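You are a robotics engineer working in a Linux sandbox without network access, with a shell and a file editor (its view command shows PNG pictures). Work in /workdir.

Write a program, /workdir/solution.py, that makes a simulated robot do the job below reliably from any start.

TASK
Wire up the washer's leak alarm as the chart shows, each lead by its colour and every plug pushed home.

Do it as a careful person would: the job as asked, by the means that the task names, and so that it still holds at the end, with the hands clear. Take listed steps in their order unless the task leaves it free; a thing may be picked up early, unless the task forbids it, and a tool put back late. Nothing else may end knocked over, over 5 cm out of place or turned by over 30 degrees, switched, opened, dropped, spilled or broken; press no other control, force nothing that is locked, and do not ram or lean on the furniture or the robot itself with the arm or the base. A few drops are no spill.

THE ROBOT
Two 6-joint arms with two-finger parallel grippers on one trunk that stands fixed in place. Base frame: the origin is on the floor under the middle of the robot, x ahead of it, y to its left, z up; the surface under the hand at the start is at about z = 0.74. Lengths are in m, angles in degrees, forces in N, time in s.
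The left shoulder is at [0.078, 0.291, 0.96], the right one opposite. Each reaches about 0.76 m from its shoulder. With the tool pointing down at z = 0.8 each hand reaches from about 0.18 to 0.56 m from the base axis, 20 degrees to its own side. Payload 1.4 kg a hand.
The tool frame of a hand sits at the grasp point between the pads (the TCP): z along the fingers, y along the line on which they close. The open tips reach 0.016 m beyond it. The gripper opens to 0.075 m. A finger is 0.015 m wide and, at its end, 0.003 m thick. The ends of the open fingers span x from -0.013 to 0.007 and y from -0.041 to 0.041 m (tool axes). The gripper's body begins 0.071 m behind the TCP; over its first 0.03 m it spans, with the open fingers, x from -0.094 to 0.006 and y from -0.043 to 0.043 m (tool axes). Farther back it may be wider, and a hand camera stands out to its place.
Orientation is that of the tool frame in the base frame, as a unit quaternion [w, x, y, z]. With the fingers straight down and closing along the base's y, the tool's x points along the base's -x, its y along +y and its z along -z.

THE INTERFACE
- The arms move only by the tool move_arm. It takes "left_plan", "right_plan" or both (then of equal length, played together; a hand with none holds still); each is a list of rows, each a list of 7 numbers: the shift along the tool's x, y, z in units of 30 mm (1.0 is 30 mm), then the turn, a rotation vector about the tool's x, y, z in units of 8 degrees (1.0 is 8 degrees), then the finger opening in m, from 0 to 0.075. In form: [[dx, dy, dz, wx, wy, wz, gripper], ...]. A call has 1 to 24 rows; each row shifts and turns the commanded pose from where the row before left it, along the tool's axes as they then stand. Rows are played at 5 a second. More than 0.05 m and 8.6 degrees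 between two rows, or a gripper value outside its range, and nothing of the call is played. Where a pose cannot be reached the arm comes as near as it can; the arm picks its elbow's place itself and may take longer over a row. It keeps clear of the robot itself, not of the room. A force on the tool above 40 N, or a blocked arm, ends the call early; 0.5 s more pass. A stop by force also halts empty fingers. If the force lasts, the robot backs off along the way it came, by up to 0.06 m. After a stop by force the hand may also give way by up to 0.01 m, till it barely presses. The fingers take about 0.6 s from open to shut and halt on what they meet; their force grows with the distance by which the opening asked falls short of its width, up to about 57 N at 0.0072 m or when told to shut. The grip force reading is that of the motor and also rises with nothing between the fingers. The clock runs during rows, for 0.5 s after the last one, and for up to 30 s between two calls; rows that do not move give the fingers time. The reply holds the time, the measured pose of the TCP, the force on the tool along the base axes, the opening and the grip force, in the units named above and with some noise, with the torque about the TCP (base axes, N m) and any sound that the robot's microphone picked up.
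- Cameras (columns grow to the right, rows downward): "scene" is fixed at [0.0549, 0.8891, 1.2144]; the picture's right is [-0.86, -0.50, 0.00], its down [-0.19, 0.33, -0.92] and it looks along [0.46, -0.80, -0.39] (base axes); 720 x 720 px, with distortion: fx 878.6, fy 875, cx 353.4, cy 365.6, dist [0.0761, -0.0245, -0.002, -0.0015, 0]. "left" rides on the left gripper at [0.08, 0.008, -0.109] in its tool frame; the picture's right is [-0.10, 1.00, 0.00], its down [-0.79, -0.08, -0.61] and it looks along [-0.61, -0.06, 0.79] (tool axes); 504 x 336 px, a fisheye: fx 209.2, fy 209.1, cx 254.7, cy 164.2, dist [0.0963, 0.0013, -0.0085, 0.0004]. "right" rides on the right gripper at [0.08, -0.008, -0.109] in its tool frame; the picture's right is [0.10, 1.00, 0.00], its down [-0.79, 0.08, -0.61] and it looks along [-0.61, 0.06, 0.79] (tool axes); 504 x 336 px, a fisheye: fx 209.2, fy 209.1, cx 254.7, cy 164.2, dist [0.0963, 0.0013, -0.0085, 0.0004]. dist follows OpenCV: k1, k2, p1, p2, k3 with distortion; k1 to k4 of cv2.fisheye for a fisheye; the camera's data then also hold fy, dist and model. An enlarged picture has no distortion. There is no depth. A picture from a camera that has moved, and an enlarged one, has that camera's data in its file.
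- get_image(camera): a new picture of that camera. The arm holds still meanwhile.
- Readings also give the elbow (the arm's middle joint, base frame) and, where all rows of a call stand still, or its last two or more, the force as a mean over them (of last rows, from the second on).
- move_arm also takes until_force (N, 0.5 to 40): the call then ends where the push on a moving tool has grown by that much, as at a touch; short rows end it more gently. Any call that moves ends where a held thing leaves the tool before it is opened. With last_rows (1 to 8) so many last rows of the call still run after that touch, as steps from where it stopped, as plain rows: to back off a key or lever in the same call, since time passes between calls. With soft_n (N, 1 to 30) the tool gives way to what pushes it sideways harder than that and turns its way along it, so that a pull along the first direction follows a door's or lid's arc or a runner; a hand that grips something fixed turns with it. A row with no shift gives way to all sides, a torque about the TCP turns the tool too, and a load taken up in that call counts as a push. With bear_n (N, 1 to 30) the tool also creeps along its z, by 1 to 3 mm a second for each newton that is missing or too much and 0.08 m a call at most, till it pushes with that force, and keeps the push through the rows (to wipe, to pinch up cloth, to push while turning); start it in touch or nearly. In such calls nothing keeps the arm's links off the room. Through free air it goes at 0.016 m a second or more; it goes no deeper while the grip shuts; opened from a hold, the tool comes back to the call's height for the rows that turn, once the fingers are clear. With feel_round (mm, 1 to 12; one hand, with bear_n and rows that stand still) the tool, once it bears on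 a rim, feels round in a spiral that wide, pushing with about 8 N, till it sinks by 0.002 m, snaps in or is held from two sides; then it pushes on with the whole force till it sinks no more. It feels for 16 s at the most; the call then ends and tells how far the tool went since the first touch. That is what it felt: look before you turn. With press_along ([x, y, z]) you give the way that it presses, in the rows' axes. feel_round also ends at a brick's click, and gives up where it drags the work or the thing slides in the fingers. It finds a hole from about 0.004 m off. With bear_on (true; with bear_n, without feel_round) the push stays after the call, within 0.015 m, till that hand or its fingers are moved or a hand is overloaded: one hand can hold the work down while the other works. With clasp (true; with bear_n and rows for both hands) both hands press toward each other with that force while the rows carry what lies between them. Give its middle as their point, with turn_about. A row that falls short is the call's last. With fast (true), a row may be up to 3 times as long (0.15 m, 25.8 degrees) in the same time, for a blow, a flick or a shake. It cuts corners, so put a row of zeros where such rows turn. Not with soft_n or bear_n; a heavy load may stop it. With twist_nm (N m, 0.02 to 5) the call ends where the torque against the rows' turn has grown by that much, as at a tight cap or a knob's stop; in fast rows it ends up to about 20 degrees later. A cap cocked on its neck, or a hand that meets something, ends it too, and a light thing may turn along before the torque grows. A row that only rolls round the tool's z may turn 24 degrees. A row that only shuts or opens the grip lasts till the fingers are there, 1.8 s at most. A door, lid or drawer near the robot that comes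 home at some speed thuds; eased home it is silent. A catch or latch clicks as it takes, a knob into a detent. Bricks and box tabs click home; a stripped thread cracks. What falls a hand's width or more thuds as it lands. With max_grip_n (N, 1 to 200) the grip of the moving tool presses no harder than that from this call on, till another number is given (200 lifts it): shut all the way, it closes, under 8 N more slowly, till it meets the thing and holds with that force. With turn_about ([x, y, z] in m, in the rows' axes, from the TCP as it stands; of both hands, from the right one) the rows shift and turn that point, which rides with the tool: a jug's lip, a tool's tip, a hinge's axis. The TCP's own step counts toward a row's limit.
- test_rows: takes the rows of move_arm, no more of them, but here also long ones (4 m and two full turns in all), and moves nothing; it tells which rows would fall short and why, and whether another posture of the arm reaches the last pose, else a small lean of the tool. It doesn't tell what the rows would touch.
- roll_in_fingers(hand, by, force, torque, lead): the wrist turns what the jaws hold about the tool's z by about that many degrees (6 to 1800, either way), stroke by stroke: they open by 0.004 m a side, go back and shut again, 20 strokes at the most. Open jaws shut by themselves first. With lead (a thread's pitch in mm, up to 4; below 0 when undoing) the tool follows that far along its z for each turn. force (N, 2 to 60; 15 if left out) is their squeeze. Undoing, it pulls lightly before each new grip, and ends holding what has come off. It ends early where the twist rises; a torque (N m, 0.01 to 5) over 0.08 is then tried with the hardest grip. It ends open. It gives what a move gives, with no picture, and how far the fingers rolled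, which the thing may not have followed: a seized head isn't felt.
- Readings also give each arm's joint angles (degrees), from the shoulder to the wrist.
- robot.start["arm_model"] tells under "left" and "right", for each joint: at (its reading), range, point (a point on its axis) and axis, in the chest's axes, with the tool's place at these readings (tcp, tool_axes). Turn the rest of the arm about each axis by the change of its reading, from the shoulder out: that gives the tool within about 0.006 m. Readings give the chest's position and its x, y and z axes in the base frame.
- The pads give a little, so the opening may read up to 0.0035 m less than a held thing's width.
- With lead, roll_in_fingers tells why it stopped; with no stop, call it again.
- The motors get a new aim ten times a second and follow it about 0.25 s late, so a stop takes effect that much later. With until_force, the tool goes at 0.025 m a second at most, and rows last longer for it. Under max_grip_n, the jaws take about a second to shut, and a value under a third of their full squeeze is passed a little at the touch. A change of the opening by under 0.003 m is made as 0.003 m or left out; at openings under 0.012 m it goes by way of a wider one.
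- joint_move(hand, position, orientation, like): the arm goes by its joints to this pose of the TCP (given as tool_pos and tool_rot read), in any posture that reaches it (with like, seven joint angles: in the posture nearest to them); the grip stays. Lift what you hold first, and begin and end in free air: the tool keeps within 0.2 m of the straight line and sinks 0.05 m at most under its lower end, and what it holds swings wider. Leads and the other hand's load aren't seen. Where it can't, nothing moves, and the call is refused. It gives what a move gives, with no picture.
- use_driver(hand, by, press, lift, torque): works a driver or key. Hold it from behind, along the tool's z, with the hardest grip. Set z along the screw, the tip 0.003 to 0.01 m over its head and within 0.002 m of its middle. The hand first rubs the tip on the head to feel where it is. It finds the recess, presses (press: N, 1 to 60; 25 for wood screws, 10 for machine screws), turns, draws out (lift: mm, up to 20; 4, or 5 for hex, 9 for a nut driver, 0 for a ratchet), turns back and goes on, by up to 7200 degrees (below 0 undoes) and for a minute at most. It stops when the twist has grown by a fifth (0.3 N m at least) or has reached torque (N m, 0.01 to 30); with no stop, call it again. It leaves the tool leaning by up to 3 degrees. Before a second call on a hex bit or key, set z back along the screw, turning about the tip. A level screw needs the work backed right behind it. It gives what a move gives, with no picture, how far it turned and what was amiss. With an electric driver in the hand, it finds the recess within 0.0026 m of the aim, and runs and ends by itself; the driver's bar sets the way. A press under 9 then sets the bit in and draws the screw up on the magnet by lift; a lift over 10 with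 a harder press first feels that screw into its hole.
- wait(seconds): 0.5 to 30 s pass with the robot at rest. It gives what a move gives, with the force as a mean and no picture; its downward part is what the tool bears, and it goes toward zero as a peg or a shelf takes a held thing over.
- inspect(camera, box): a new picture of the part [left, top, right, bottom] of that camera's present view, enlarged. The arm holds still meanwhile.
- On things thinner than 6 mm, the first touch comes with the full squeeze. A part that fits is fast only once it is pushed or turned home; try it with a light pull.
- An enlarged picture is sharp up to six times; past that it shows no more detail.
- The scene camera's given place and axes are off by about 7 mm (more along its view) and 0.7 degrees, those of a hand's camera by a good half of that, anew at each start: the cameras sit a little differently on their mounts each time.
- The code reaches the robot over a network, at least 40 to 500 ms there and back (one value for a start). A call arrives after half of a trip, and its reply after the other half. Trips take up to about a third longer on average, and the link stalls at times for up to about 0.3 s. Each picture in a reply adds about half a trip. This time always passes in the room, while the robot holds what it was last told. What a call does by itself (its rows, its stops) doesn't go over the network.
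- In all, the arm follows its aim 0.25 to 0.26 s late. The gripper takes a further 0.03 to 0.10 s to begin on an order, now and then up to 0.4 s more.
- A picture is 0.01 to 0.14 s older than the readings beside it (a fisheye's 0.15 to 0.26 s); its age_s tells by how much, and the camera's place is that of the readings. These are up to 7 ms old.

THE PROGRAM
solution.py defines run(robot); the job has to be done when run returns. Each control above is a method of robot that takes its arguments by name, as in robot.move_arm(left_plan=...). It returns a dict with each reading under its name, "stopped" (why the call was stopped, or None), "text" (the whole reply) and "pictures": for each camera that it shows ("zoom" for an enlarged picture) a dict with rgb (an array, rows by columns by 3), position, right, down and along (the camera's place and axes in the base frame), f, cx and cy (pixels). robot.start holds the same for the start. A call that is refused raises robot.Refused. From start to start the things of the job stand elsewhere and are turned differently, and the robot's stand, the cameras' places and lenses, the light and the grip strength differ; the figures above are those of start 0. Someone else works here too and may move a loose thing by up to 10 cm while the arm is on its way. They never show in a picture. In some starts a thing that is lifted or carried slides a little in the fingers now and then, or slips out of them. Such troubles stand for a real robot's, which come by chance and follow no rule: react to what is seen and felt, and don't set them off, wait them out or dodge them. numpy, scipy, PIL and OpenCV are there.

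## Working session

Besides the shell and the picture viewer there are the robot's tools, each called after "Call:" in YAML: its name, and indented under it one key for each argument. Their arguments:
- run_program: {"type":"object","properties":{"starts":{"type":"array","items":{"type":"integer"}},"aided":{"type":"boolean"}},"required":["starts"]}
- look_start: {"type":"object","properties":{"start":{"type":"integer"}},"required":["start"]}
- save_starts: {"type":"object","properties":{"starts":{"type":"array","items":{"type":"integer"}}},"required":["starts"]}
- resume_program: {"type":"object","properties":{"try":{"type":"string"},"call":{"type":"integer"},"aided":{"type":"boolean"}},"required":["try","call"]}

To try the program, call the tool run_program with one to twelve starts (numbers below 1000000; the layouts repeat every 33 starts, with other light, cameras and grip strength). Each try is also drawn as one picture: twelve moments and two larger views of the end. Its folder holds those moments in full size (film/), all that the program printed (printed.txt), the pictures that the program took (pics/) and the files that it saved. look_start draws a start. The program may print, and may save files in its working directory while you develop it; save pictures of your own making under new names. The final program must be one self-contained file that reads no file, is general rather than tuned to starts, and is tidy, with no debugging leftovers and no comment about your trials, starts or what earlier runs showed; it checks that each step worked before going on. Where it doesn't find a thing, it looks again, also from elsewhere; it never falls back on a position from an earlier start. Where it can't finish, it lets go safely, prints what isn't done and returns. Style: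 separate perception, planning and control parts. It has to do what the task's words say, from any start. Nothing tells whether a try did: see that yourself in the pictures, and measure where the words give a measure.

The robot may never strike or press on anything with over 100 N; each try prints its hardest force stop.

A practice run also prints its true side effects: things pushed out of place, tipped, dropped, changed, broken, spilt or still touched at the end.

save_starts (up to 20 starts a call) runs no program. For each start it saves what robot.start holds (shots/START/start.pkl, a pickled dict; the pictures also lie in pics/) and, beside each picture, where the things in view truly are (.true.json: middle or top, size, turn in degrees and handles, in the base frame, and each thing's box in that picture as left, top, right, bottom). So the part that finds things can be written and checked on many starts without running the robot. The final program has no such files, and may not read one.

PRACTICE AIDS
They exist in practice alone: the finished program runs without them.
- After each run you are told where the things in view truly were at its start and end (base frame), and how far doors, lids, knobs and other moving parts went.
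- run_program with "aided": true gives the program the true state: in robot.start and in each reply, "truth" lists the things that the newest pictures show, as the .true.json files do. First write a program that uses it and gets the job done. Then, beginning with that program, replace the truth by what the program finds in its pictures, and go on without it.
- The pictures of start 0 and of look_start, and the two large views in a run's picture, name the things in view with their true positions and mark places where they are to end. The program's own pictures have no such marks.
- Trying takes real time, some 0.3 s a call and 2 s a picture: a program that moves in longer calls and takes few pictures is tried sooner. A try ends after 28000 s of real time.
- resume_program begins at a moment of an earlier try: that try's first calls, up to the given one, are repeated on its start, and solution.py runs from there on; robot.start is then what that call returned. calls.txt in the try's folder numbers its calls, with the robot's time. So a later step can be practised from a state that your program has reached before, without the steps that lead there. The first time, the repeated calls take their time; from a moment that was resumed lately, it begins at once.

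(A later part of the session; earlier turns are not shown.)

```bash
cd /workdir; ls; wc -l src/*; cat dev/build.sh; cat dev/hook.py
```

```text
__pycache__
dev
log.txt
pics
runs
shots
solution.py
src
start0
view
   143 src/a_base.py
    73 src/b_model.py
   141 src/c_face.py
   314 src/d_plug.py
   222 src/d_table.py
    74 src/d_wiring.py
   160 src/e_kin.py
   317 src/f_plan.py
   179 src/g_arm.py
   631 src/h_job.py
  2254 total
#!/bin/sh
cd /workdir; cat src/*.py "$@" > solution.py; python -m py_compile solution.py && wc -l solution.py


# ---------------------------------------------------------------- dev hook
import pickle, traceback, builtins
np.set_printoptions(precision=4, suppress=True, linewidth=170)
def ypr(R): return Rotation.from_matrix(R).as_euler('ZYX',degrees=True).round(1)
_LAST=[None]; _PUSH=[]; _LOG=[]; _N=[0]; _F=open('log.txt','w'); _CALL=[0,0.]; _SUM=[]
def log(*a): _F.write(f'[{_CALL[0]} p{_N[0]}] '+' '.join(str(x) for x in a)+'\n'); _F.flush()
def print(*a): log('PRINT',*a); _SUM.append(' '.join(str(x) for x in a).replace('Trying again: the ','')[:45])
def mm(v): return (np.asarray(v)/MM).round(1)
def _pack(o):
    if isinstance(o,Pose): return ('pose',o.R,o.p)
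    if isinstance(o,Picture): return ('pic',o.serial)
    if isinstance(o,tuple) and hasattr(o,'_fields'): return {k:_pack(v) for k,v in zip(o._fields,o) if k not in('view','hand')}
    if isinstance(o,(list,tuple)): return [_pack(v) for v in o]
    if isinstance(o,Solid): return ('solid',o.pose.R,o.pose.p,np.array([o.low,o.high])/MM)
    if isinstance(o,(Hand,Arm)): return o.side
    if isinstance(o,(TopView,Job,Scene)) or callable(o): return None
    return o
def _wrap(owner,name,show=None,store=True,before=None):
    f=owner[name] if isinstance(owner,dict) else getattr(owner,name)
    static=not isinstance(owner,dict) and isinstance(owner.__dict__[name],staticmethod)
    def g(*a,**k):
        if before: log(name,before(*a,**k))
        r=f(*a,**k)
        if store: _LOG.append((name,_CALL[0],_pack(a),_pack(r)))
        if show:
            t=show(r,*a,**k)
            if t is not None: log(' ',name,t)
        return r
    if isinstance(owner,dict): owner[name]=g
    else: setattr(owner,name,staticmethod(g) if static else g)
_look=Arm.look
def _l(self,*a,**k):
    P=_look(self,*a,**k); _N[0]+=1; P.serial=_N[0]
    _LOG.append(('look',_CALL[0],P.serial,self.side,self.gain,{k:_pack(v) for k,v in P.__dict__.items() if k not in('rgb','balanced')})); return P
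Arm.look=_l
G=globals()
_wrap(G,'fit_fingers',lambda r,p,t,o:None if r is None and log('NO FINGERS') else mm(r.p-t.p) if r else None)
_wrap(G,'locate_face',lambda r,*a:'NONE' if r is None else f'{len(r.marks)} marks {[m[-6:] for m in r.marks if m in SOCKETS]} e {r.error:.2f}')
_wrap(G,'fit_held',lambda r,p,c,t,g:f'{mm(r.pose.p)} {ypr(r.pose.R)[1]} from {mm(g.p)} {ypr(g.R)[1]} q {r.front:.2f} {r.rear:.2f} {r.seen:.2f} dtip {mm((g.inv@r.pose)([.014,0,0])-[.014,0,0])}')
_wrap(G,'measure_plug',lambda r,p,c,g,*a:f'{r.p} {ypr(r.R)} d {mm(r.p-g.p)}')
_wrap(G,'measure_gap',lambda r,*a:'NONE' if r is None else mm(r))
_wrap(TopView,'__init__')
_wrap(Job,'survey',lambda r,j,p,*a:f"{p[:2].round(2)} "+'; '.join(f'{s.colour[:3]} {s.middle[0]:.3f},{s.middle[1]:.3f} {np.degrees(wrap(s.yaw)):.0f} s{s.score:.2f} c{j.scene.trouble(s,body_of(s)):.2f}' for s in j.fresh if s.view is j.scene.views[0] and j.scene.sockets(s.colour)),False)
def _g(g): return f'{g.hand.side} {g.handle.point[:2].round(3)} yaw {np.degrees(wrap(g.yaw)):.0f} tilt {np.degrees(g.tilt):.0f} behind {g.handle.behind:.3f}'
_wrap(Job,'connect',None,False,lambda j,c,g,s:f'===== {c} -> {s} '+_g(g))
_wrap(Job,'shift',None,False,lambda j,c,g,f,p:(_SUM.append('shift '+c),f'===== {c} '+_g(g)+' TO '+_g(f)[5:-20]+f' plug {p[:2].round(2)}')[1])
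_wrap(Job,'draw_out',None,False,lambda j,c,s:(_SUM.append('DRAW '+s),f'===== {c} {s}')[1])
_wrap(Job,'push_again',None,False,lambda j,c,s:(_SUM.append('again '+s),f'===== {c} {s}')[1])
_wrap(Arm,'grip',lambda r,a,o:f'w {mm(a.width)} z {mm(a.pose.p[2]-TABLE_Z)} F {_LAST[0][a.side+"_wrist_force"]}' if o==0 else None,False)
_wrap(Arm,'settle',lambda r,a,p,t,**k:f'{mm(a.pose.p-p.p)} {np.degrees(a.pose.minus(p)[:3]).round(1)}',False)
_wrap(Job,'wiggle',lambda r,a,h,p,s,f,*x:_PUSH.append(f'{f:.0f}'+'!,'*a.snapped) or f'F {f} {a.sounds} encgap {mm(-(s.inv@a.pose@h.pose).p[0])} w {mm(a.width)}',False)
_wrap(Hold,'draw_back',lambda r,h,e,b,d:f'{mm(b)} setback {mm(setback_of(h))}',False)
_wrap(TopView,'far_end',lambda r,v,c,s:r and f'{r.middle} {np.degrees(r.yaw):.0f}' or 'NONE',False)
_td=Job.touch_down
def _td2(arm,pose):
    r=arm.reach; z=[]
    def r2(p,**k): r(p,**k); z.append(f'{mm(p.p[2]-pose.p[2]):.0f}:{mm(arm.pose.p[2]-pose.p[2])}/{_LAST[0][arm.side+"_wrist_force"][2]}')
    arm.reach=r2
    try: _td(arm,pose)
    finally: del arm.reach; log('  touch',*z,'fwd',mm((arm.pose.p-pose.p)@np.cross(pose.R[:,1],UP)))
Job.touch_down=staticmethod(_td2)
_wrap(Job,'sight_seat',lambda r,j,a,h,s:f'front {mm((r.inv@a.pose@h.pose).p)} tip {mm((r.inv@a.pose@h.pose)([PIN_LENGTH[h.colour]*MM,0,0])[1:])} yp {ypr((r.inv@a.pose@h.pose).R)[:2]}',False)
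class _P(pickle.Pickler):
    def persistent_id(s,o):
        if isinstance(o,type) and G.get(o.__name__) is o and o.__module__==Job.__module__: return 'C'+o.__name__
        if isinstance(o,_Robot): return 'R'
        if isinstance(o,TopView): return 'N'
def snapshot(tag,*a):
    with open(f'state{_CALL[0]}{tag}.pkl','wb') as f: _P(f).dump((JOB,a))
def restore(path,robot):
    global JOB
    class U(pickle.Unpickler):
        def persistent_load(s,i): return G[i[1:]] if i[0]=='C' else robot if i=='R' else None
    JOB,a=U(open(path,'rb')).load(); JOB.scene.views=[]; JOB.fresh=[]; return JOB,a
def _snap(name):
    f=getattr(Job,name)
    def g(s,*a): snapshot(name,*a); return f(s,*a)
    setattr(Job,name,g)
for _n in('press_home','step','enter'): _snap(_n)
class _Robot:
    def __init__(s,r): s.r=r; s.start=r.start; s.Refused=r.Refused
    def __getattr__(s,n):
        f=getattr(s.r,n)
        def g(**k):
            o=f(**k); _CALL[0]+=1; _LAST[0]=o; _CALL[1]=o.get('clock',0)
            if n=='inspect' and o.get('truth') and _TRUTH[0]:
                T=o['truth']; T=T['things'] if isinstance(T,dict) else T
                T=[t for t in T if t['name']==_TRUTH[0]+' plug']
                if T: t=max(T,key=lambda t:t['centre'][2]-abs(t['centre'][1]-_TRUTH[1])); log('   TRUE',t['centre'],'yaw',t['yaw']+90,'tilt',t['tilt'],t['foot_top_z'])
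                _TRUTH[0]=None
            if n!='inspect':
                x=[l for l in o['text'].split('\n') if not l.startswith(('left','right','chest','clock','heard','stop')) or l.startswith(('left hand','right hand'))]
                if x or o['stopped']: log('  ROBOT',n,(o['stopped'] or '')[:90],x)
            return o
        return g
_TRUTH=[None,0]
_lah=Job.look_at_held
def _l2(arm,h):
    _TRUTH[:]=h.colour,arm.pose.p[1]; g=h.pose; r=_lah(arm,h); P=arm.pose@h.pose
    log('   hold',mm(h.pose.p),ypr(h.pose.R)[1],'moved',mm((g.inv@h.pose).p),'setback',mm((P([-.0135,0,0])-arm.pose(FINGER_TIP))@P.R[:,0]),ypr(P.R)[:2]); return r
Job.look_at_held=staticmethod(_l2)
_run=run
MOST_STEPS=34
_wrap(G,'read_chart',lambda r,p,c:f'{c.p} {r is not None}',False)
def run(robot):
    global JOB
    init=Job.__init__
    def i2(s,r):
        global JOB
        JOB=s; init(s,r)
    Job.__init__=i2
    try: _run(_Robot(robot))
    except BaseException: builtins.print(traceback.format_exc()[-900:]); log(traceback.format_exc())
    st={k:v for k,v in robot.start.items() if k!='pictures'}
    pickle.dump((st,_LOG,None if JOB.scene is None else JOB.scene.calibration.state),open('log.pkl','wb'))
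    builtins.print('pushes',' '.join(p for p in _PUSH if '!' in p),'home',sum(JOB.scene.plugged.values()) if JOB.scene else None,'|',' | '.join(_SUM)[:400])
```

```bash
cd /workdir; cat src/h_job.py
```

```text
LEAD_PLACES = [(-150, 130), (-150, -130), (-120, 400), (-120, -420), (140, 370), (140, -390), (-150, 0)]
AIM_OFFSETS = np.array([(0, 0), (0, 0), (0, 0), (0, -2), (0, 2), (2, 0), (-2, 0), (0, -4), (0, 4)]) * MM
PUSHES = [(13, 0), (16, 0), (16, -2.5), (16, 2.5), (20, 0), (20, -3), (20, 3), (24, 0)]  # force, pitch in degrees
TOUCH, LIGHT_PUSH, LIGHT_PULL, FIRM_PULL = 2.5, 6.0, 4.0, 16.0
SNUG_GAP, HOME_GAP = 1.2 * MM, 2.3 * MM  # the most that a plug seems to stand out at the very end, and when latched
MOST_STEPS = 60


class Job:
    """Does the wiring step by step, each from a fresh look."""

    def __init__(self, robot):
        self.arms = [Arm(robot, side) for side in ("left", "right")]
        self.parked, self.pushed_again = set(), set()
        self.scene = None
        self.fresh, self.last_seen = [], {}
        self.failures, self.shifts, self.dead_ends = Counter(), Counter(), Counter()

    # ---- getting about

    def arm_of(self, hand):
        return next(arm for arm in self.arms if arm.hand is hand)

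    @staticmethod
    def parking(arm, tilt=35, height=0.26, inward=0.0):
        side = 1 if arm.side == "left" else -1
        return Pose(tool_axes(-side * inward, np.radians(tilt)), [0.27, side * (0.42 - inward / 3), TABLE_Z + height])

    def go(self, arm, q, holding=False):
        stops = self.scene.route(arm.hand, arm.q, q, holding)
        if stops is None:
            raise Setback(f"no free way for the {arm.side} arm")
        arm.move(stops, step=0.025 if holding else 0.035, rest=2)

    def park(self, arm):
        if arm not in self.parked:
            self.go(arm, arm.joints(self.parking(arm)))
            self.parked.add(arm)

    def travel(self, arm, q):
        for other in self.arms:
            if other is not arm:
                self.park(other)
        self.parked.discard(arm)
        self.go(arm, q)

    def pictures_of(self, point, half_size, distances, elevations, yaw=0.0, hands=None):
        """Pictures of the surroundings of a point, from one viewpoint after the other."""
        corners = np.array([(x, y, z) for x in (-1, 1) for y in (-1, 1) for z in (-1, 1)]) * half_size
        for hand, q in self.scene.viewpoints(point, distances, elevations, yaw, hands):
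            arm = self.arm_of(hand)
            try:
                self.travel(arm, q)
            except Setback:
                continue
            yield arm, arm.look(point + corners @ rot(UP * yaw).T)

    # ---- getting to know the place

    def learn_fingers(self, arm):
        for tilt, height in ((0, 0.21), (-12, 0.18), (10, 0.15)):
            arm.reach(self.parking(arm, tilt, height), rest=2)
            picture = arm.look(arm.pose(np.array([(6, y, z) for y in (-50, 50) for z in (-25, 30)]) * MM), 10)
            fingers = fit_fingers(picture, arm.hand.fingers, arm.width)
            if fingers is not None:
                arm.hand.fingers = fingers
                break
        arm.reach(self.parking(arm), rest=1)
        self.parked.add(arm)

    def find_board(self):
        hands = [arm.hand for arm in self.arms]

        def assume(siren):
            self.scene = Scene(Calibration(hands, siren - [0.01, SOCKETS["siren"].y * MM, 0]))

        for inward, arm in product((0.0, 0.4, 0.7), self.arms[::-1]):
            if inward:
                self.parked.discard(arm)
                arm.reach(self.parking(arm, inward=inward), rest=2)
            siren = spot_siren(arm.look())
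            if siren is None:
                continue
            assume(siren)
            for looker, picture in self.pictures_of(siren, (0.03, 0.13, 0.06), (0.27, 0.33), (35, 45)):
                nearer = spot_siren(picture)
                assume(siren if nearer is None else nearer)
                if self.sight_board(looker, [picture], search=True):
                    return
        raise Setback("the board was not found")

    def sight_board(self, arm, pictures, search=False):
        """Takes in a sighting of the board's front; returns the board's pose as this hand now finds it."""
        camera, board = pictures[0].pose, self.scene.board
        ahead = camera.R @ unit(np.r_[(np.array(pictures[0].rgb.shape[:2]) / 2 - pictures[0].centre)
                                      / pictures[0].focal, 1])
        pivot = camera.p + ahead * (board.R[:, 0] @ (board.p - camera.p)) / (board.R[:, 0] @ ahead)
        guesses = [(0, 0)] + [(turn, shift) for shift in (0, 0.03, -0.03) for turn in (0, 0.15, -0.15) if search]
        for turn, shift in guesses:
            guess = Pose(rot(UP * turn), pivot + [shift, 0, 0]) @ Pose(p=-pivot) @ board
            fit = locate_face(pictures, camera.inv @ guess, *((30.0, 0.12) if search else (15.0, 0.04)))
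            local = fit and self.scene.calibration.update(arm.hand, pictures[0].q, fit)
            if local:
                return arm.hand.camera(pictures[0].q) @ local
        return None

    def calibrate(self):
        """Has both cameras see the board, from as far across as each comfortably gets."""
        left, right = self.arms
        for arm, places in ((right, (0.0, -0.08, -0.16, -0.22)), (left, (0.15, 0.1, 0.05)), (left, (0.0, 0.05, 0.1))):
            points = [self.scene.board([0, y, 0.01]) for y in places]
            pictures = (picture for point in points for _, picture in self.pictures_of(
                point, (0.0, 0.11, 0.05), (0.25, 0.3), (45, 35), yaw_of(point - arm.chain.shoulder) / 2, [arm.hand]))
            if not any(self.sight_board(arm, [picture], search=True) for picture in pictures):
                raise Setback(f"the {arm.side} camera did not find the board")

    def study_chart(self):
        for y in (0.0, -0.12, 0.12):
            middle = self.scene.board([0.24, y, 0.11])
            for arm, picture in self.pictures_of(middle, (0.05, 0.36, 0.14), (0.5, 0.44), (32, 26, 22)):
                chart = locate_chart(picture, self.scene.board)
                if chart is not None:
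                    picture = arm.look(chart(chart_points((-220, 220), (0, 280)).reshape(-1, 3)))
                    self.scene.chart = locate_chart(picture, self.scene.board) or chart
                    self.scene.wiring = read_chart(picture, self.scene.chart) or {}
                    if self.scene.wiring:
                        return
        raise Setback("the chart could not be read")

    # ---- finding leads

    def survey(self, point, turn=0.0):
        """Looks at the table round a point and notes the plugs that lie there."""
        point = np.r_[point[:2], TABLE_Z]
        for _, picture in self.pictures_of(point, (0.14, 0.19, 0), (0.37, 0.31), (74, 66, 58, 50, 42, 35), turn):
            view = TopView(picture, point, 0.23, self.scene.solids())
            self.scene.views = [view] + self.scene.views[:11]
            self.scene.overlaps |= view.overlaps()
            self.fresh += [plug for colour in self.scene.wiring for plug in view.plugs(colour)]
            for colour in self.scene.wiring:
                if self.plugs(colour):
                    self.last_seen[colour] = np.mean([plug.middle for plug in self.plugs(colour)], 0)
            return

    def plugs(self, colour):
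        return distinct([plug for plug in self.fresh if plug.colour == colour])[:len(self.scene.sockets(colour))]

    def search(self, colour):
        """Looks, from ever more places, until the loose plugs of this colour are seen or their place can be told."""
        near = self.last_seen.get(colour, self.scene.seat(self.scene.wiring[colour][1]).p)
        places = sorted((self.scene.board([x * MM, y * MM, 0]) for x, y in LEAD_PLACES),
                        key=lambda place: np.linalg.norm(place - near))
        turns = np.roll([0.0, 0.5, -0.5], self.failures[colour] // 2)
        outward = 0.1 * np.sign(self.scene.board.inv(near)[1]) * (self.failures[colour] % 2)
        first = [(near + [-0.03, outward, 0], turns[0])] if colour in self.last_seen else []
        looks = first + [(place, turn) for turn in turns for place in places]
        for count, (place, turn) in enumerate(looks):
            plugs = [plug for plug in self.plugs(colour) if plug.score > (1.15 if count < 4 else 0)]
            if len(plugs) == len(self.scene.sockets(colour)) or (plugs and count >= 2):
                break
            if count == 4 and (ends := self.cable_ends(colour)):
                return ends
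            self.survey(place, turn)
        return self.plugs(colour)

    def cable_ends(self, colour):
        """Follows the cable of a half plugged lead to where its loose plug should be."""
        for socket in self.scene.sockets(colour, True):
            seat = self.scene.seat(socket)
            self.survey(seat([-0.13, 0, 0]))
            end = self.scene.views[0].far_end(colour, seat)
            if end is not None:
                return [end]
        return []

    # ---- taking and moving leads

    def take(self, colour, grasp):
        """Shuts the fingers on a handle, steering by close looks. Returns the arm and the grasp as it was made."""
        arm = self.arm_of(grasp.hand)
        self.fresh = []
        self.scene.snags.append(grasp.handle.point)
        self.travel(arm, arm.joints(grasp_pose(grasp).shifted(HOVER * UP)))
        for count in range(4):
            grasp = self.refined(arm, colour, grasp)
            above = grasp_pose(grasp).shifted(0.02 * UP)
            if count and abs(above.inv(arm.pose.p)[1]) < 2.5 * MM:
                break
            arm.reach(above, step=0.012, rest=1)
            arm.settle(above, np.array([1.5, 1.5, 3]) * MM, tries=2)
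        self.touch_down(arm, grasp_pose(grasp))
        self.pinch(arm, grasp.handle)
        return arm, grasp

    def refined(self, arm, colour, grasp):
        handle = grasp.handle
        picture = arm.look(handle.point + patch((-45, 40), (45,)) @ rot(UP * grasp.yaw).T)
        view = TopView(picture, handle.point, 0.08, self.scene.solids())
        if handle.behind:
            found = view.cable_near(colour, handle.point, handle.yaw)
        else:
            found = self.close_look(view, colour, handle)
        if found is None:
            raise Setback(f"the {colour} lead is not where it was seen")
        point, yaw = found
        grasp = grasp._replace(handle=handle._replace(point=point, yaw=yaw), yaw=grasp.yaw + wrap(yaw - handle.yaw))
        if self.scene.clearance([grasp_pose(grasp)]) < 2 * MM:
            raise Setback(f"no room for the fingers at the {colour} lead")
        return grasp

    @staticmethod
    def close_look(view, colour, handle):
        near = [plug for plug in view.plugs(colour)
                if np.linalg.norm(plug.middle - handle.point) < 0.035 and abs(wrap(plug.yaw - handle.yaw)) < 0.7]
        if not near:
            return None
        plug = max(near, key=lambda each: each.score - 10 * np.linalg.norm(each.middle - handle.point))
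        guess = Pose(rot(UP * plug.yaw), plug.middle + BODY_LENGTH / 2 * MM * heading(plug.yaw))
        pose = measure_plug(view.picture, colour, guess)
        return pose([-BODY_LENGTH / 2 * MM, 0, 0]), yaw_of(pose.R[:, 0])

    @staticmethod
    def touch_down(arm, pose):
        """Lowers the fingers through this pose until their tips stand on the table."""
        for depth in np.array([2, 6, 10, 14]) * MM:
            before = arm.pose.p[2]
            arm.reach(pose.shifted(-depth * UP), step=0.007, rest=1, free=False)
            lag = arm.pose.p[2] - pose.p[2] + depth
            if lag > 6 * MM or (lag > 2.5 * MM and before - arm.pose.p[2] < 2 * MM):
                break
        if arm.pose.p[2] > pose.p[2] + 8 * MM:
            raise Setback("the fingers came down on something")

    def pinch(self, arm, handle):
        """Shuts the fingers; if they slide over a cable, once more from lower down."""
        arm.grip(0.0)
        least, most = CABLE_WIDTHS if handle.behind else PLUG_WIDTHS
        if handle.behind and arm.width < least:
            lower = arm.pose.shifted(-5 * MM * UP)
            arm.grip(OPEN)
            arm.reach(lower, lower.shifted(-5 * MM * UP), step=0.005, rest=1, free=False)
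            arm.grip(0.0)
        if not least < arm.width < most:
            raise Setback("the fingers did not get a clean hold")

    @staticmethod
    def has_room(arm, pose):
        q = arm.hand.solve(pose, arm.q, 0.03)
        return q is not None and arm.hand.trunk_gap(q) > 4 * MM

    def lift(self, arm, backward, pull):
        """Draws the lead back from under what may lie on it, then raises it."""
        drawn = arm.pose.shifted(pull * backward + 6 * MM * UP)
        if self.scene.clearance([drawn]) < 3 * MM or not self.has_room(arm, drawn):
            drawn = arm.pose.shifted(6 * MM * UP)
        with suppress(Stopped):
            arm.reach(arm.pose.shifted(4 * MM * UP), free=False)
        arm.reach(drawn, drawn.shifted((HOVER - 4 * MM) * UP), step=0.012, rest=2)

    def let_go(self, arm):
        arm.grip(OPEN)
        for away in (HOVER * UP - 0.01 * heading(yaw_of(arm.pose.R[:, 1]) - np.pi / 2), HOVER * UP, [-0.03, 0, 0.03]):
            if self.has_room(arm, arm.pose.shifted(away)):
                arm.reach(arm.pose.shifted(away), step=0.015, free=False)
                return

    def put_down(self, arm):
        """Lays what the fingers still hold on the table, clear of the board."""
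        pose, back = arm.pose, -self.scene.board.R[:, 0]
        drop = pose(FINGER_TIP)[2] - TABLE_Z - 0.002
        for distance in np.arange(0, 0.2, 0.02) if arm.width > 0.0005 and drop > 0.012 else ():
            over = pose.shifted(distance * back)
            if self.scene.clearance([over, over.shifted(-drop * UP)], FULL_HAND) > 0.04:
                arm.reach(over, over.shifted(-drop * UP), step=0.015, free=False)
                break

    def withdraw(self):
        """After a setback: frees both hands and gets them off the table."""
        for arm in self.arms:
            if not arm.opening:
                with suppress(Setback):
                    self.put_down(arm)
            if not arm.opening or arm.pose.p[2] < TABLE_Z + 0.055:
                with suppress(Setback):
                    self.let_go(arm)

    def shift(self, colour, grasp, final, place):
        """Moves a plug, by its body or by its cable, to a better place."""
        arm, _ = self.take(colour, grasp)
        self.scene.missed_places.append(place)
        goal, backward = grasp_pose(final).shifted(3 * MM * UP), -heading(grasp.handle.yaw)
        way = (goal.p - arm.pose.p) @ backward
        self.lift(arm, backward, np.clip(way, 0.0, 0.06))
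        self.go(arm, arm.joints(goal.shifted(HOVER * UP)), holding=not grasp.handle.behind)
        arm.reach(goal, step=0.015, free=False)
        self.let_go(arm)
        self.last_seen[colour] = (place + grasp.handle.point + grasp.handle.behind * heading(grasp.handle.yaw)) / 2

    # ---- plugging in

    @staticmethod
    def look_at_held(arm, hold):
        picture = arm.look((arm.pose @ hold.pose)(patch((-32, 36), (10,))))
< truncated lines 304-335 >
...t = self.scene.seat(socket)
        self.go(arm, arm.joints(aiming(seat, hold, 0.04, (0, 0.025))), holding=True)
        arm.reach(aiming(seat, hold, 0.026), aiming(seat, hold, 0.018), step=0.012, rest=2)
        seat = self.feel_face(arm, hold, socket, self.sight_seat(arm, hold, socket))
        for offset in AIM_OFFSETS:
            seat = self.line_up(arm, hold, socket, seat, offset)
            steps = [(aiming(seat, hold, standoff * MM, offset), 0) for standoff in (2, 0, -2, -4)]
            self.wiggle(arm, hold, aiming(seat, hold, -5 * MM, offset), seat, LIGHT_PUSH, steps)
            seat = self.sight_seat(arm, hold, socket)
            depth, aside, _ = (seat.inv @ arm.pose)(hold.tip)
            if not self.entered(arm, hold, seat) and depth > 0.5 * MM and abs(aside) < 1.2 * MM:
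                self.wiggle(arm, hold, arm.pose.shifted(2 * MM * seat.R[:, 0]), seat, PUSHES[0][0])
                seat = self.sight_seat(arm, hold, socket)
            if arm.snapped or self.entered(arm, hold, seat):
                height = (seat.inv @ arm.pose)(hold.tip)[2]
                hold.raise_tip(np.clip(height, -MM, MM) - height)
                return seat
            arm.reach(arm.pose.shifted(-9 * MM * seat.R[:, 0]), step=0.005, free=False)
        raise Setback(f"the {hold.colour} plug did not go into the {socket} socket")

    def line_up(self, arm, hold, socket, seat, offset):
        """Brings the pin's tip just in front of the socket, or so much off it. Returns the seat."""
        for _ in range(3):
            arm.reach(aiming(seat, hold, 4 * MM, offset), step=0.005, rest=1)
            arm.settle(aiming(seat, hold, 4 * MM, offset), np.array([1.5, 0.5, 0.5]) * MM, tries=3)
            seat = self.sight_seat(arm, hold, socket)
            if np.hypot(*(seat.inv @ arm.pose)(hold.tip)[1:] - offset) < 1.3 * MM:
                break
        return seat

    @staticmethod
    def entered(arm, hold, seat):
        depth, *aside = (seat.inv @ arm.pose)(hold.tip)
        return depth > 1.8 * MM + max(np.hypot(*aside) - 1.5 * MM, 0)

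    @staticmethod
    def wiggle(arm, hold, pose, seat, force, approach=()):
        """One push along the socket from a pose of the fingers, with a small circling so that the pin cannot jam."""
        pivot = hold.pose([0.002, 0, 0])

        def leaning(turn):
            axes = rot(seat.R @ turn) @ pose.R
            return Pose(axes, pose(pivot) - axes @ pivot)

        lean = np.radians(1.5 if force < 18 else 1.1)
        steps = [(pose, force * share / 3) for share in (1, 2, 3)]
        steps += [(leaning(lean * np.array([0, np.sin(phase), np.cos(phase)])), force)
                  for phase in np.arange(10) * 2 * np.pi / 5]
        steps += [(pose, force * share / 3) for share in (2, 1, 0, 0)]
        with suppress(Stopped):
            arm.press([*approach, *steps], pivot, seat.R[:, 0])

    def press_home(self, arm, hold, socket, seat):
        """Pushes ever harder until the plug is heard to snap in, or else holds against a light pull."""
        for force, pitch in PUSHES:
            if arm.snapped:
                break
            if not self.entered(arm, hold, seat):
                raise Missed(f"the {hold.colour} plug came out of the {socket} socket")
            gap = np.clip(-(seat.inv @ arm.pose @ hold.pose).p[0] - 4 * MM, 0, 6 * MM)
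            pose = seat @ Pose(rot([0, np.radians(pitch), 0]), [-gap, 0, 0]) @ hold.pose.inv
            self.wiggle(arm, hold, pose, seat, force)
            if not arm.snapped:
                seat = self.sight_seat(arm, hold, socket)
        if arm.snapped:
            self.wiggle(arm, hold, seat @ hold.pose.inv, seat, max(force, 20))  # the latch takes short of the end
            return arm.snapped
        self.wiggle(arm, hold, seat @ hold.pose.inv, seat, -LIGHT_PULL)
        seat = self.sight_seat(arm, hold, socket)
        return (seat.inv @ arm.pose @ hold.pose).p[0] > -1.5 * MM

    def take_plug(self, colour, grasp):
        """Takes a plug by the rear half of its body. Returns the arm and the hold."""
        arm, grasp = self.take(colour, grasp)
        pose, middle = grasp_pose(grasp), grasp.handle.point
        for attempt in range(4):
            if attempt:
                arm.grip(OPEN)
                arm.reach(arm.pose.shifted(6 * MM * UP), pose.shifted(6 * MM * UP), step=0.007, free=False)
                self.touch_down(arm, pose)
                self.pinch(arm, grasp.handle)
            hold = Hold(colour, lying_hold(arm.pose, middle))
            if hold.entangled(self.look_at_held(arm, hold)):
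                raise Setback(f"another lead is caught above the {colour} plug")
            middle = (arm.pose @ hold.pose)([-BODY_LENGTH / 2 * MM, 0, 0])
            if 6.5 * MM < setback_of(hold) < 16 * MM:
                return arm, hold
            pose = pose.shifted(np.clip(0.8 * (setback_of(hold) - GRIP_SETBACK), -6 * MM, 6 * MM) * heading(grasp.yaw))
        raise Setback(f"the {colour} plug does not sit well in the fingers")

    def connect(self, colour, grasp, socket):
        arm, hold = self.take_plug(colour, grasp)
        self.lift(arm, -heading(grasp.yaw), 0.015)
        self.finish_push(arm, hold, socket, self.enter(arm, hold, socket))

    def finish_push(self, arm, hold, socket, seat):
        self.scene.plugged[socket] = False
        try:
            home = self.press_home(arm, hold, socket, seat)
        except Missed:
            del self.scene.plugged[socket]
            raise
        except Setback:
            home = False
        self.let_go(arm)
        self.check(socket, home)

    def check(self, socket, was_home):
        """Looks whether a plug is in this socket and still home, and notes that. Returns how far it stands out."""
        seat, gaps = self.scene.seat(socket), []
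        most = HOME_GAP if socket in self.pushed_again else SNUG_GAP
        colour = next(colour for colour, sockets in self.scene.wiring.items() if socket in sockets)
        for turn in (0.0, 0.4, -0.4, 0.2, -0.2):
            for arm, picture in self.pictures_of(seat([-0.01, 0, 0.005]), (0.035, 0.08, 0.02), (0.24,),
                                                 (60, 54, 48, 42), yaw_of(seat.R[:, 0]) + turn):
                board = self.sight_board(arm, [picture])
                if board is not None:
                    camera = arm.hand.camera(picture.q)
                    gaps.append(measure_gap(picture, colour, camera.inv @ self.scene.seat(socket, board)))
                break
            if len(gaps) == 3 or min(gaps, default=np.inf) < (most if was_home else np.inf):
                break
        if not gaps:
            raise Setback(f"the {socket} socket could not be seen")
        self.scene.plugged[socket] = was_home and min(gaps) < most
        if min(gaps) == np.inf:
            del self.scene.plugged[socket]
        return min(gaps)

    def take_from_socket(self, colour, socket, gap):
        """Shuts the fingers on a plug that stands so far out of this socket. Returns the arm, the hold and the seat."""
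        seat = self.scene.seat(socket)
        arm = min(self.arms, key=lambda each: abs(each.chain.shoulder[1] - seat.p[1]))

        def grasp_at(seat):
            yaw = yaw_of(seat.R[:, 0])
            return Grasp(arm.hand, Handle(seat([-gap - BODY_LENGTH / 2 * MM, 0, -0.002]), yaw, 0.0), yaw, GRIP_TILTS[0])

        self.travel(arm, arm.joints(grasp_pose(grasp_at(seat)).shifted(0.035 * UP)))
        for _ in range(3):
            seat = self.scene.seat(socket, self.sight_board(arm, [arm.look(seat(SOCKET_SURROUNDINGS))]))
            above = grasp_pose(grasp_at(seat)).shifted(0.022 * UP)
            if np.linalg.norm(above.p - arm.pose.p) < 2.5 * MM:
                break
            arm.reach(above, step=0.012, rest=1)
            arm.settle(above, np.array([1.5, 1.5, 2]) * MM, tries=2)
        arm.reach(grasp_pose(grasp_at(seat)), step=0.007, rest=1, free=False)
        arm.settle(grasp_pose(grasp_at(seat)), np.array([3, 3, 1.5]) * MM, tries=2)
        self.pinch(arm, grasp_at(seat).handle)
        try:
            seat = self.scene.seat(socket, self.sight_board(arm, [arm.look(seat(SOCKET_SURROUNDINGS))]))
        except Setback:
            self.let_go(arm)
            raise
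        plug = arm.pose.inv @ seat
        x, _, z = plug([-gap - BODY_LENGTH / 2 * MM, 0, 0])
        return arm, Hold(colour, held_pose(x, z, np.arctan2(plug.R[2, 0], -plug.R[0, 0]))), seat

    def push_again(self, colour, socket):
        """Pushes a plug that is in its socket but not known to be home."""
        gap = self.check(socket, False)
        if socket in self.scene.plugged:
            self.pushed_again.add(socket)
            arm, hold, seat = self.take_from_socket(colour, socket, gap)
            self.finish_push(arm, hold, socket, seat)

    def draw_out(self, colour, socket):
        """Unplugs a lead whose loose plug cannot be got at, drags that into the open, and plugs the lead in again."""
        arm, hold, seat = self.take_from_socket(colour, socket, 0.0)
        self.scene.plugged[socket] = False
        self.wiggle(arm, hold, seat @ hold.pose.inv, seat, -FIRM_PULL)
        arm.reach(aiming(seat, hold, 0.03), step=0.007, rest=2)
        self.look_at_held(arm, hold)
        away = -np.sign(seat.inv(self.last_seen[colour])[1])
        poses = [aiming(seat, hold, 0.08, (away * distance, 0.015)) for distance in (0.2, 0.15, 0.1, 0.05, 0.0)]
        arm.reach(*[pose for pose in poses[::-1] if self.has_room(arm, pose)], step=0.012)
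        self.finish_push(arm, hold, socket, self.enter(arm, hold, socket))

    # ---- the whole job

    def next_colour(self):
        """A lead that is begun; else one that lies near and on top, and will not hang over other loose plugs."""
        scene = self.scene

        def cost(colour):
            seen, span = self.last_seen.get(colour), scene.span(colour)
            far = seen is None or abs(scene.board.inv(seen)[1] + 0.04) > 0.33
            total = 0.5 * far + np.ptp(span) + 0.4 * self.failures[colour] - 2 * len(scene.sockets(colour, True))
            total += min(sum(scene.trouble(plug, body_of(plug)) for plug in self.plugs(colour)), 0.25)
            for other in scene.wiring:
                if other != colour and scene.sockets(other):
                    total += 0.5 * ((other, colour) in scene.overlaps)
                    for plug in self.plugs(other):
                        covered = np.abs(span - scene.board.inv(plug.middle)[1]).min() < 0.025
                        total += 0.1 * covered + 0.2 * scene.pens(colour, other, plug.middle)
            return total

        return min((colour for colour in scene.wiring if scene.sockets(colour)), key=cost, default=None)

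    def step(self, colour):
        """Plugs in one end of this lead, or else brings it to where it can be taken."""
        if self.dead_ends[colour] >= 3 and self.scene.sockets(colour, True):
            self.dead_ends[colour] = 0
            return self.draw_out(colour, *self.scene.sockets(colour, True))
        plugs = self.search(colour)
        stranded = self.shifts[colour] < 3 and any(self.scene.behind_board(plug.middle) for plug in plugs)
        plan = None if stranded else self.scene.plan_connection(plugs, 0.06 + 0.05 * self.shifts[colour])
        if plan is None:
            shift = (self.scene.plan_shift([best_traced(plug, self.fresh) for plug in plugs])
                     or self.scene.plan_shift(self.cable_ends(colour)))
            if shift is not None:
                self.shifts[colour] += 1
                return self.shift(colour, *shift)
            plan = self.scene.plan_connection(plugs, 1.0)
        if plan is None:
            self.fresh = []
            self.dead_ends[colour] += 1
            raise Setback(f"no loose {colour} plug was found that can be taken")
        self.shifts[colour] = self.dead_ends[colour] = 0
        grasp, socket = plan
        for other in plugs:
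            if np.linalg.norm(other.middle - grasp.handle.point) > 0.02:
                self.last_seen[colour] = 0.75 * other.middle + 0.25 * self.scene.seat(socket)([-0.15, 0, 0])
        self.connect(colour, grasp, socket)
        self.scene.snags, self.scene.missed_places = [], []

    def learn_hands(self):
        for arm in self.arms:
            self.learn_fingers(arm)
            arm.opening = OPEN

    def look_round(self):
        for x, y in LEAD_PLACES[:2]:
            self.survey(self.scene.board([x * MM, y * MM, 0]))

    def prepare(self):
        for stage in (self.learn_hands, self.find_board, self.calibrate, self.study_chart, self.look_round):
            for tries_left in (2, 1, 0):
                try:
                    stage()
                    break
                except Setback as setback:
                    if not tries_left:
                        raise
                    print(f"Trying again: {setback}")

    def undone(self):
        """The colour and socket of each plug that is not known to be home."""
        return [(colour, socket) for colour, sockets in self.scene.wiring.items() for socket in sockets
                if not self.scene.plugged.get(socket)]

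    def work(self):
        unchecked = []
        for _ in range(MOST_STEPS):
            loose = [(colour, socket) for colour, socket in self.undone() if socket in self.scene.plugged]
            colour = loose[0][0] if loose else self.next_colour()
            for arm in self.arms:
                arm.sounds.clear()
            try:
                while unchecked:
                    socket = unchecked.pop()
                    self.check(socket, self.scene.plugged[socket])
                    colour = None
                if not self.undone():
                    return
                if colour is not None:
                    self.push_again(*loose[0]) if loose else self.step(colour)
            except Setback as setback:
                print(f"Trying again: {setback}")
                self.failures[colour] += 1
                self.withdraw()
            if not self.undone() or any("pop" in arm.sounds for arm in self.arms):
                unchecked = [socket for socket in SOCKETS if socket in self.scene.plugged]

    def finish(self):
        """Gets both hands clear and tells how far the job has got."""
        if self.scene is not None:
            self.withdraw()
            for arm in self.arms:
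                with suppress(Setback):
                    self.park(arm)
        if self.scene is None or not self.scene.wiring:
            print("Not done: no lead is plugged in.")
        elif self.undone():
            print("Not done: " + ", ".join(f"the {colour} plug at {socket}" for colour, socket in self.undone()))
        else:
            print("All leads are plugged in as the chart shows.")


def run(robot):
    job = Job(robot)
    try:
        job.prepare()
        job.work()
    except Setback as setback:
        print(f"Stopped: {setback}")
    job.finish()
```

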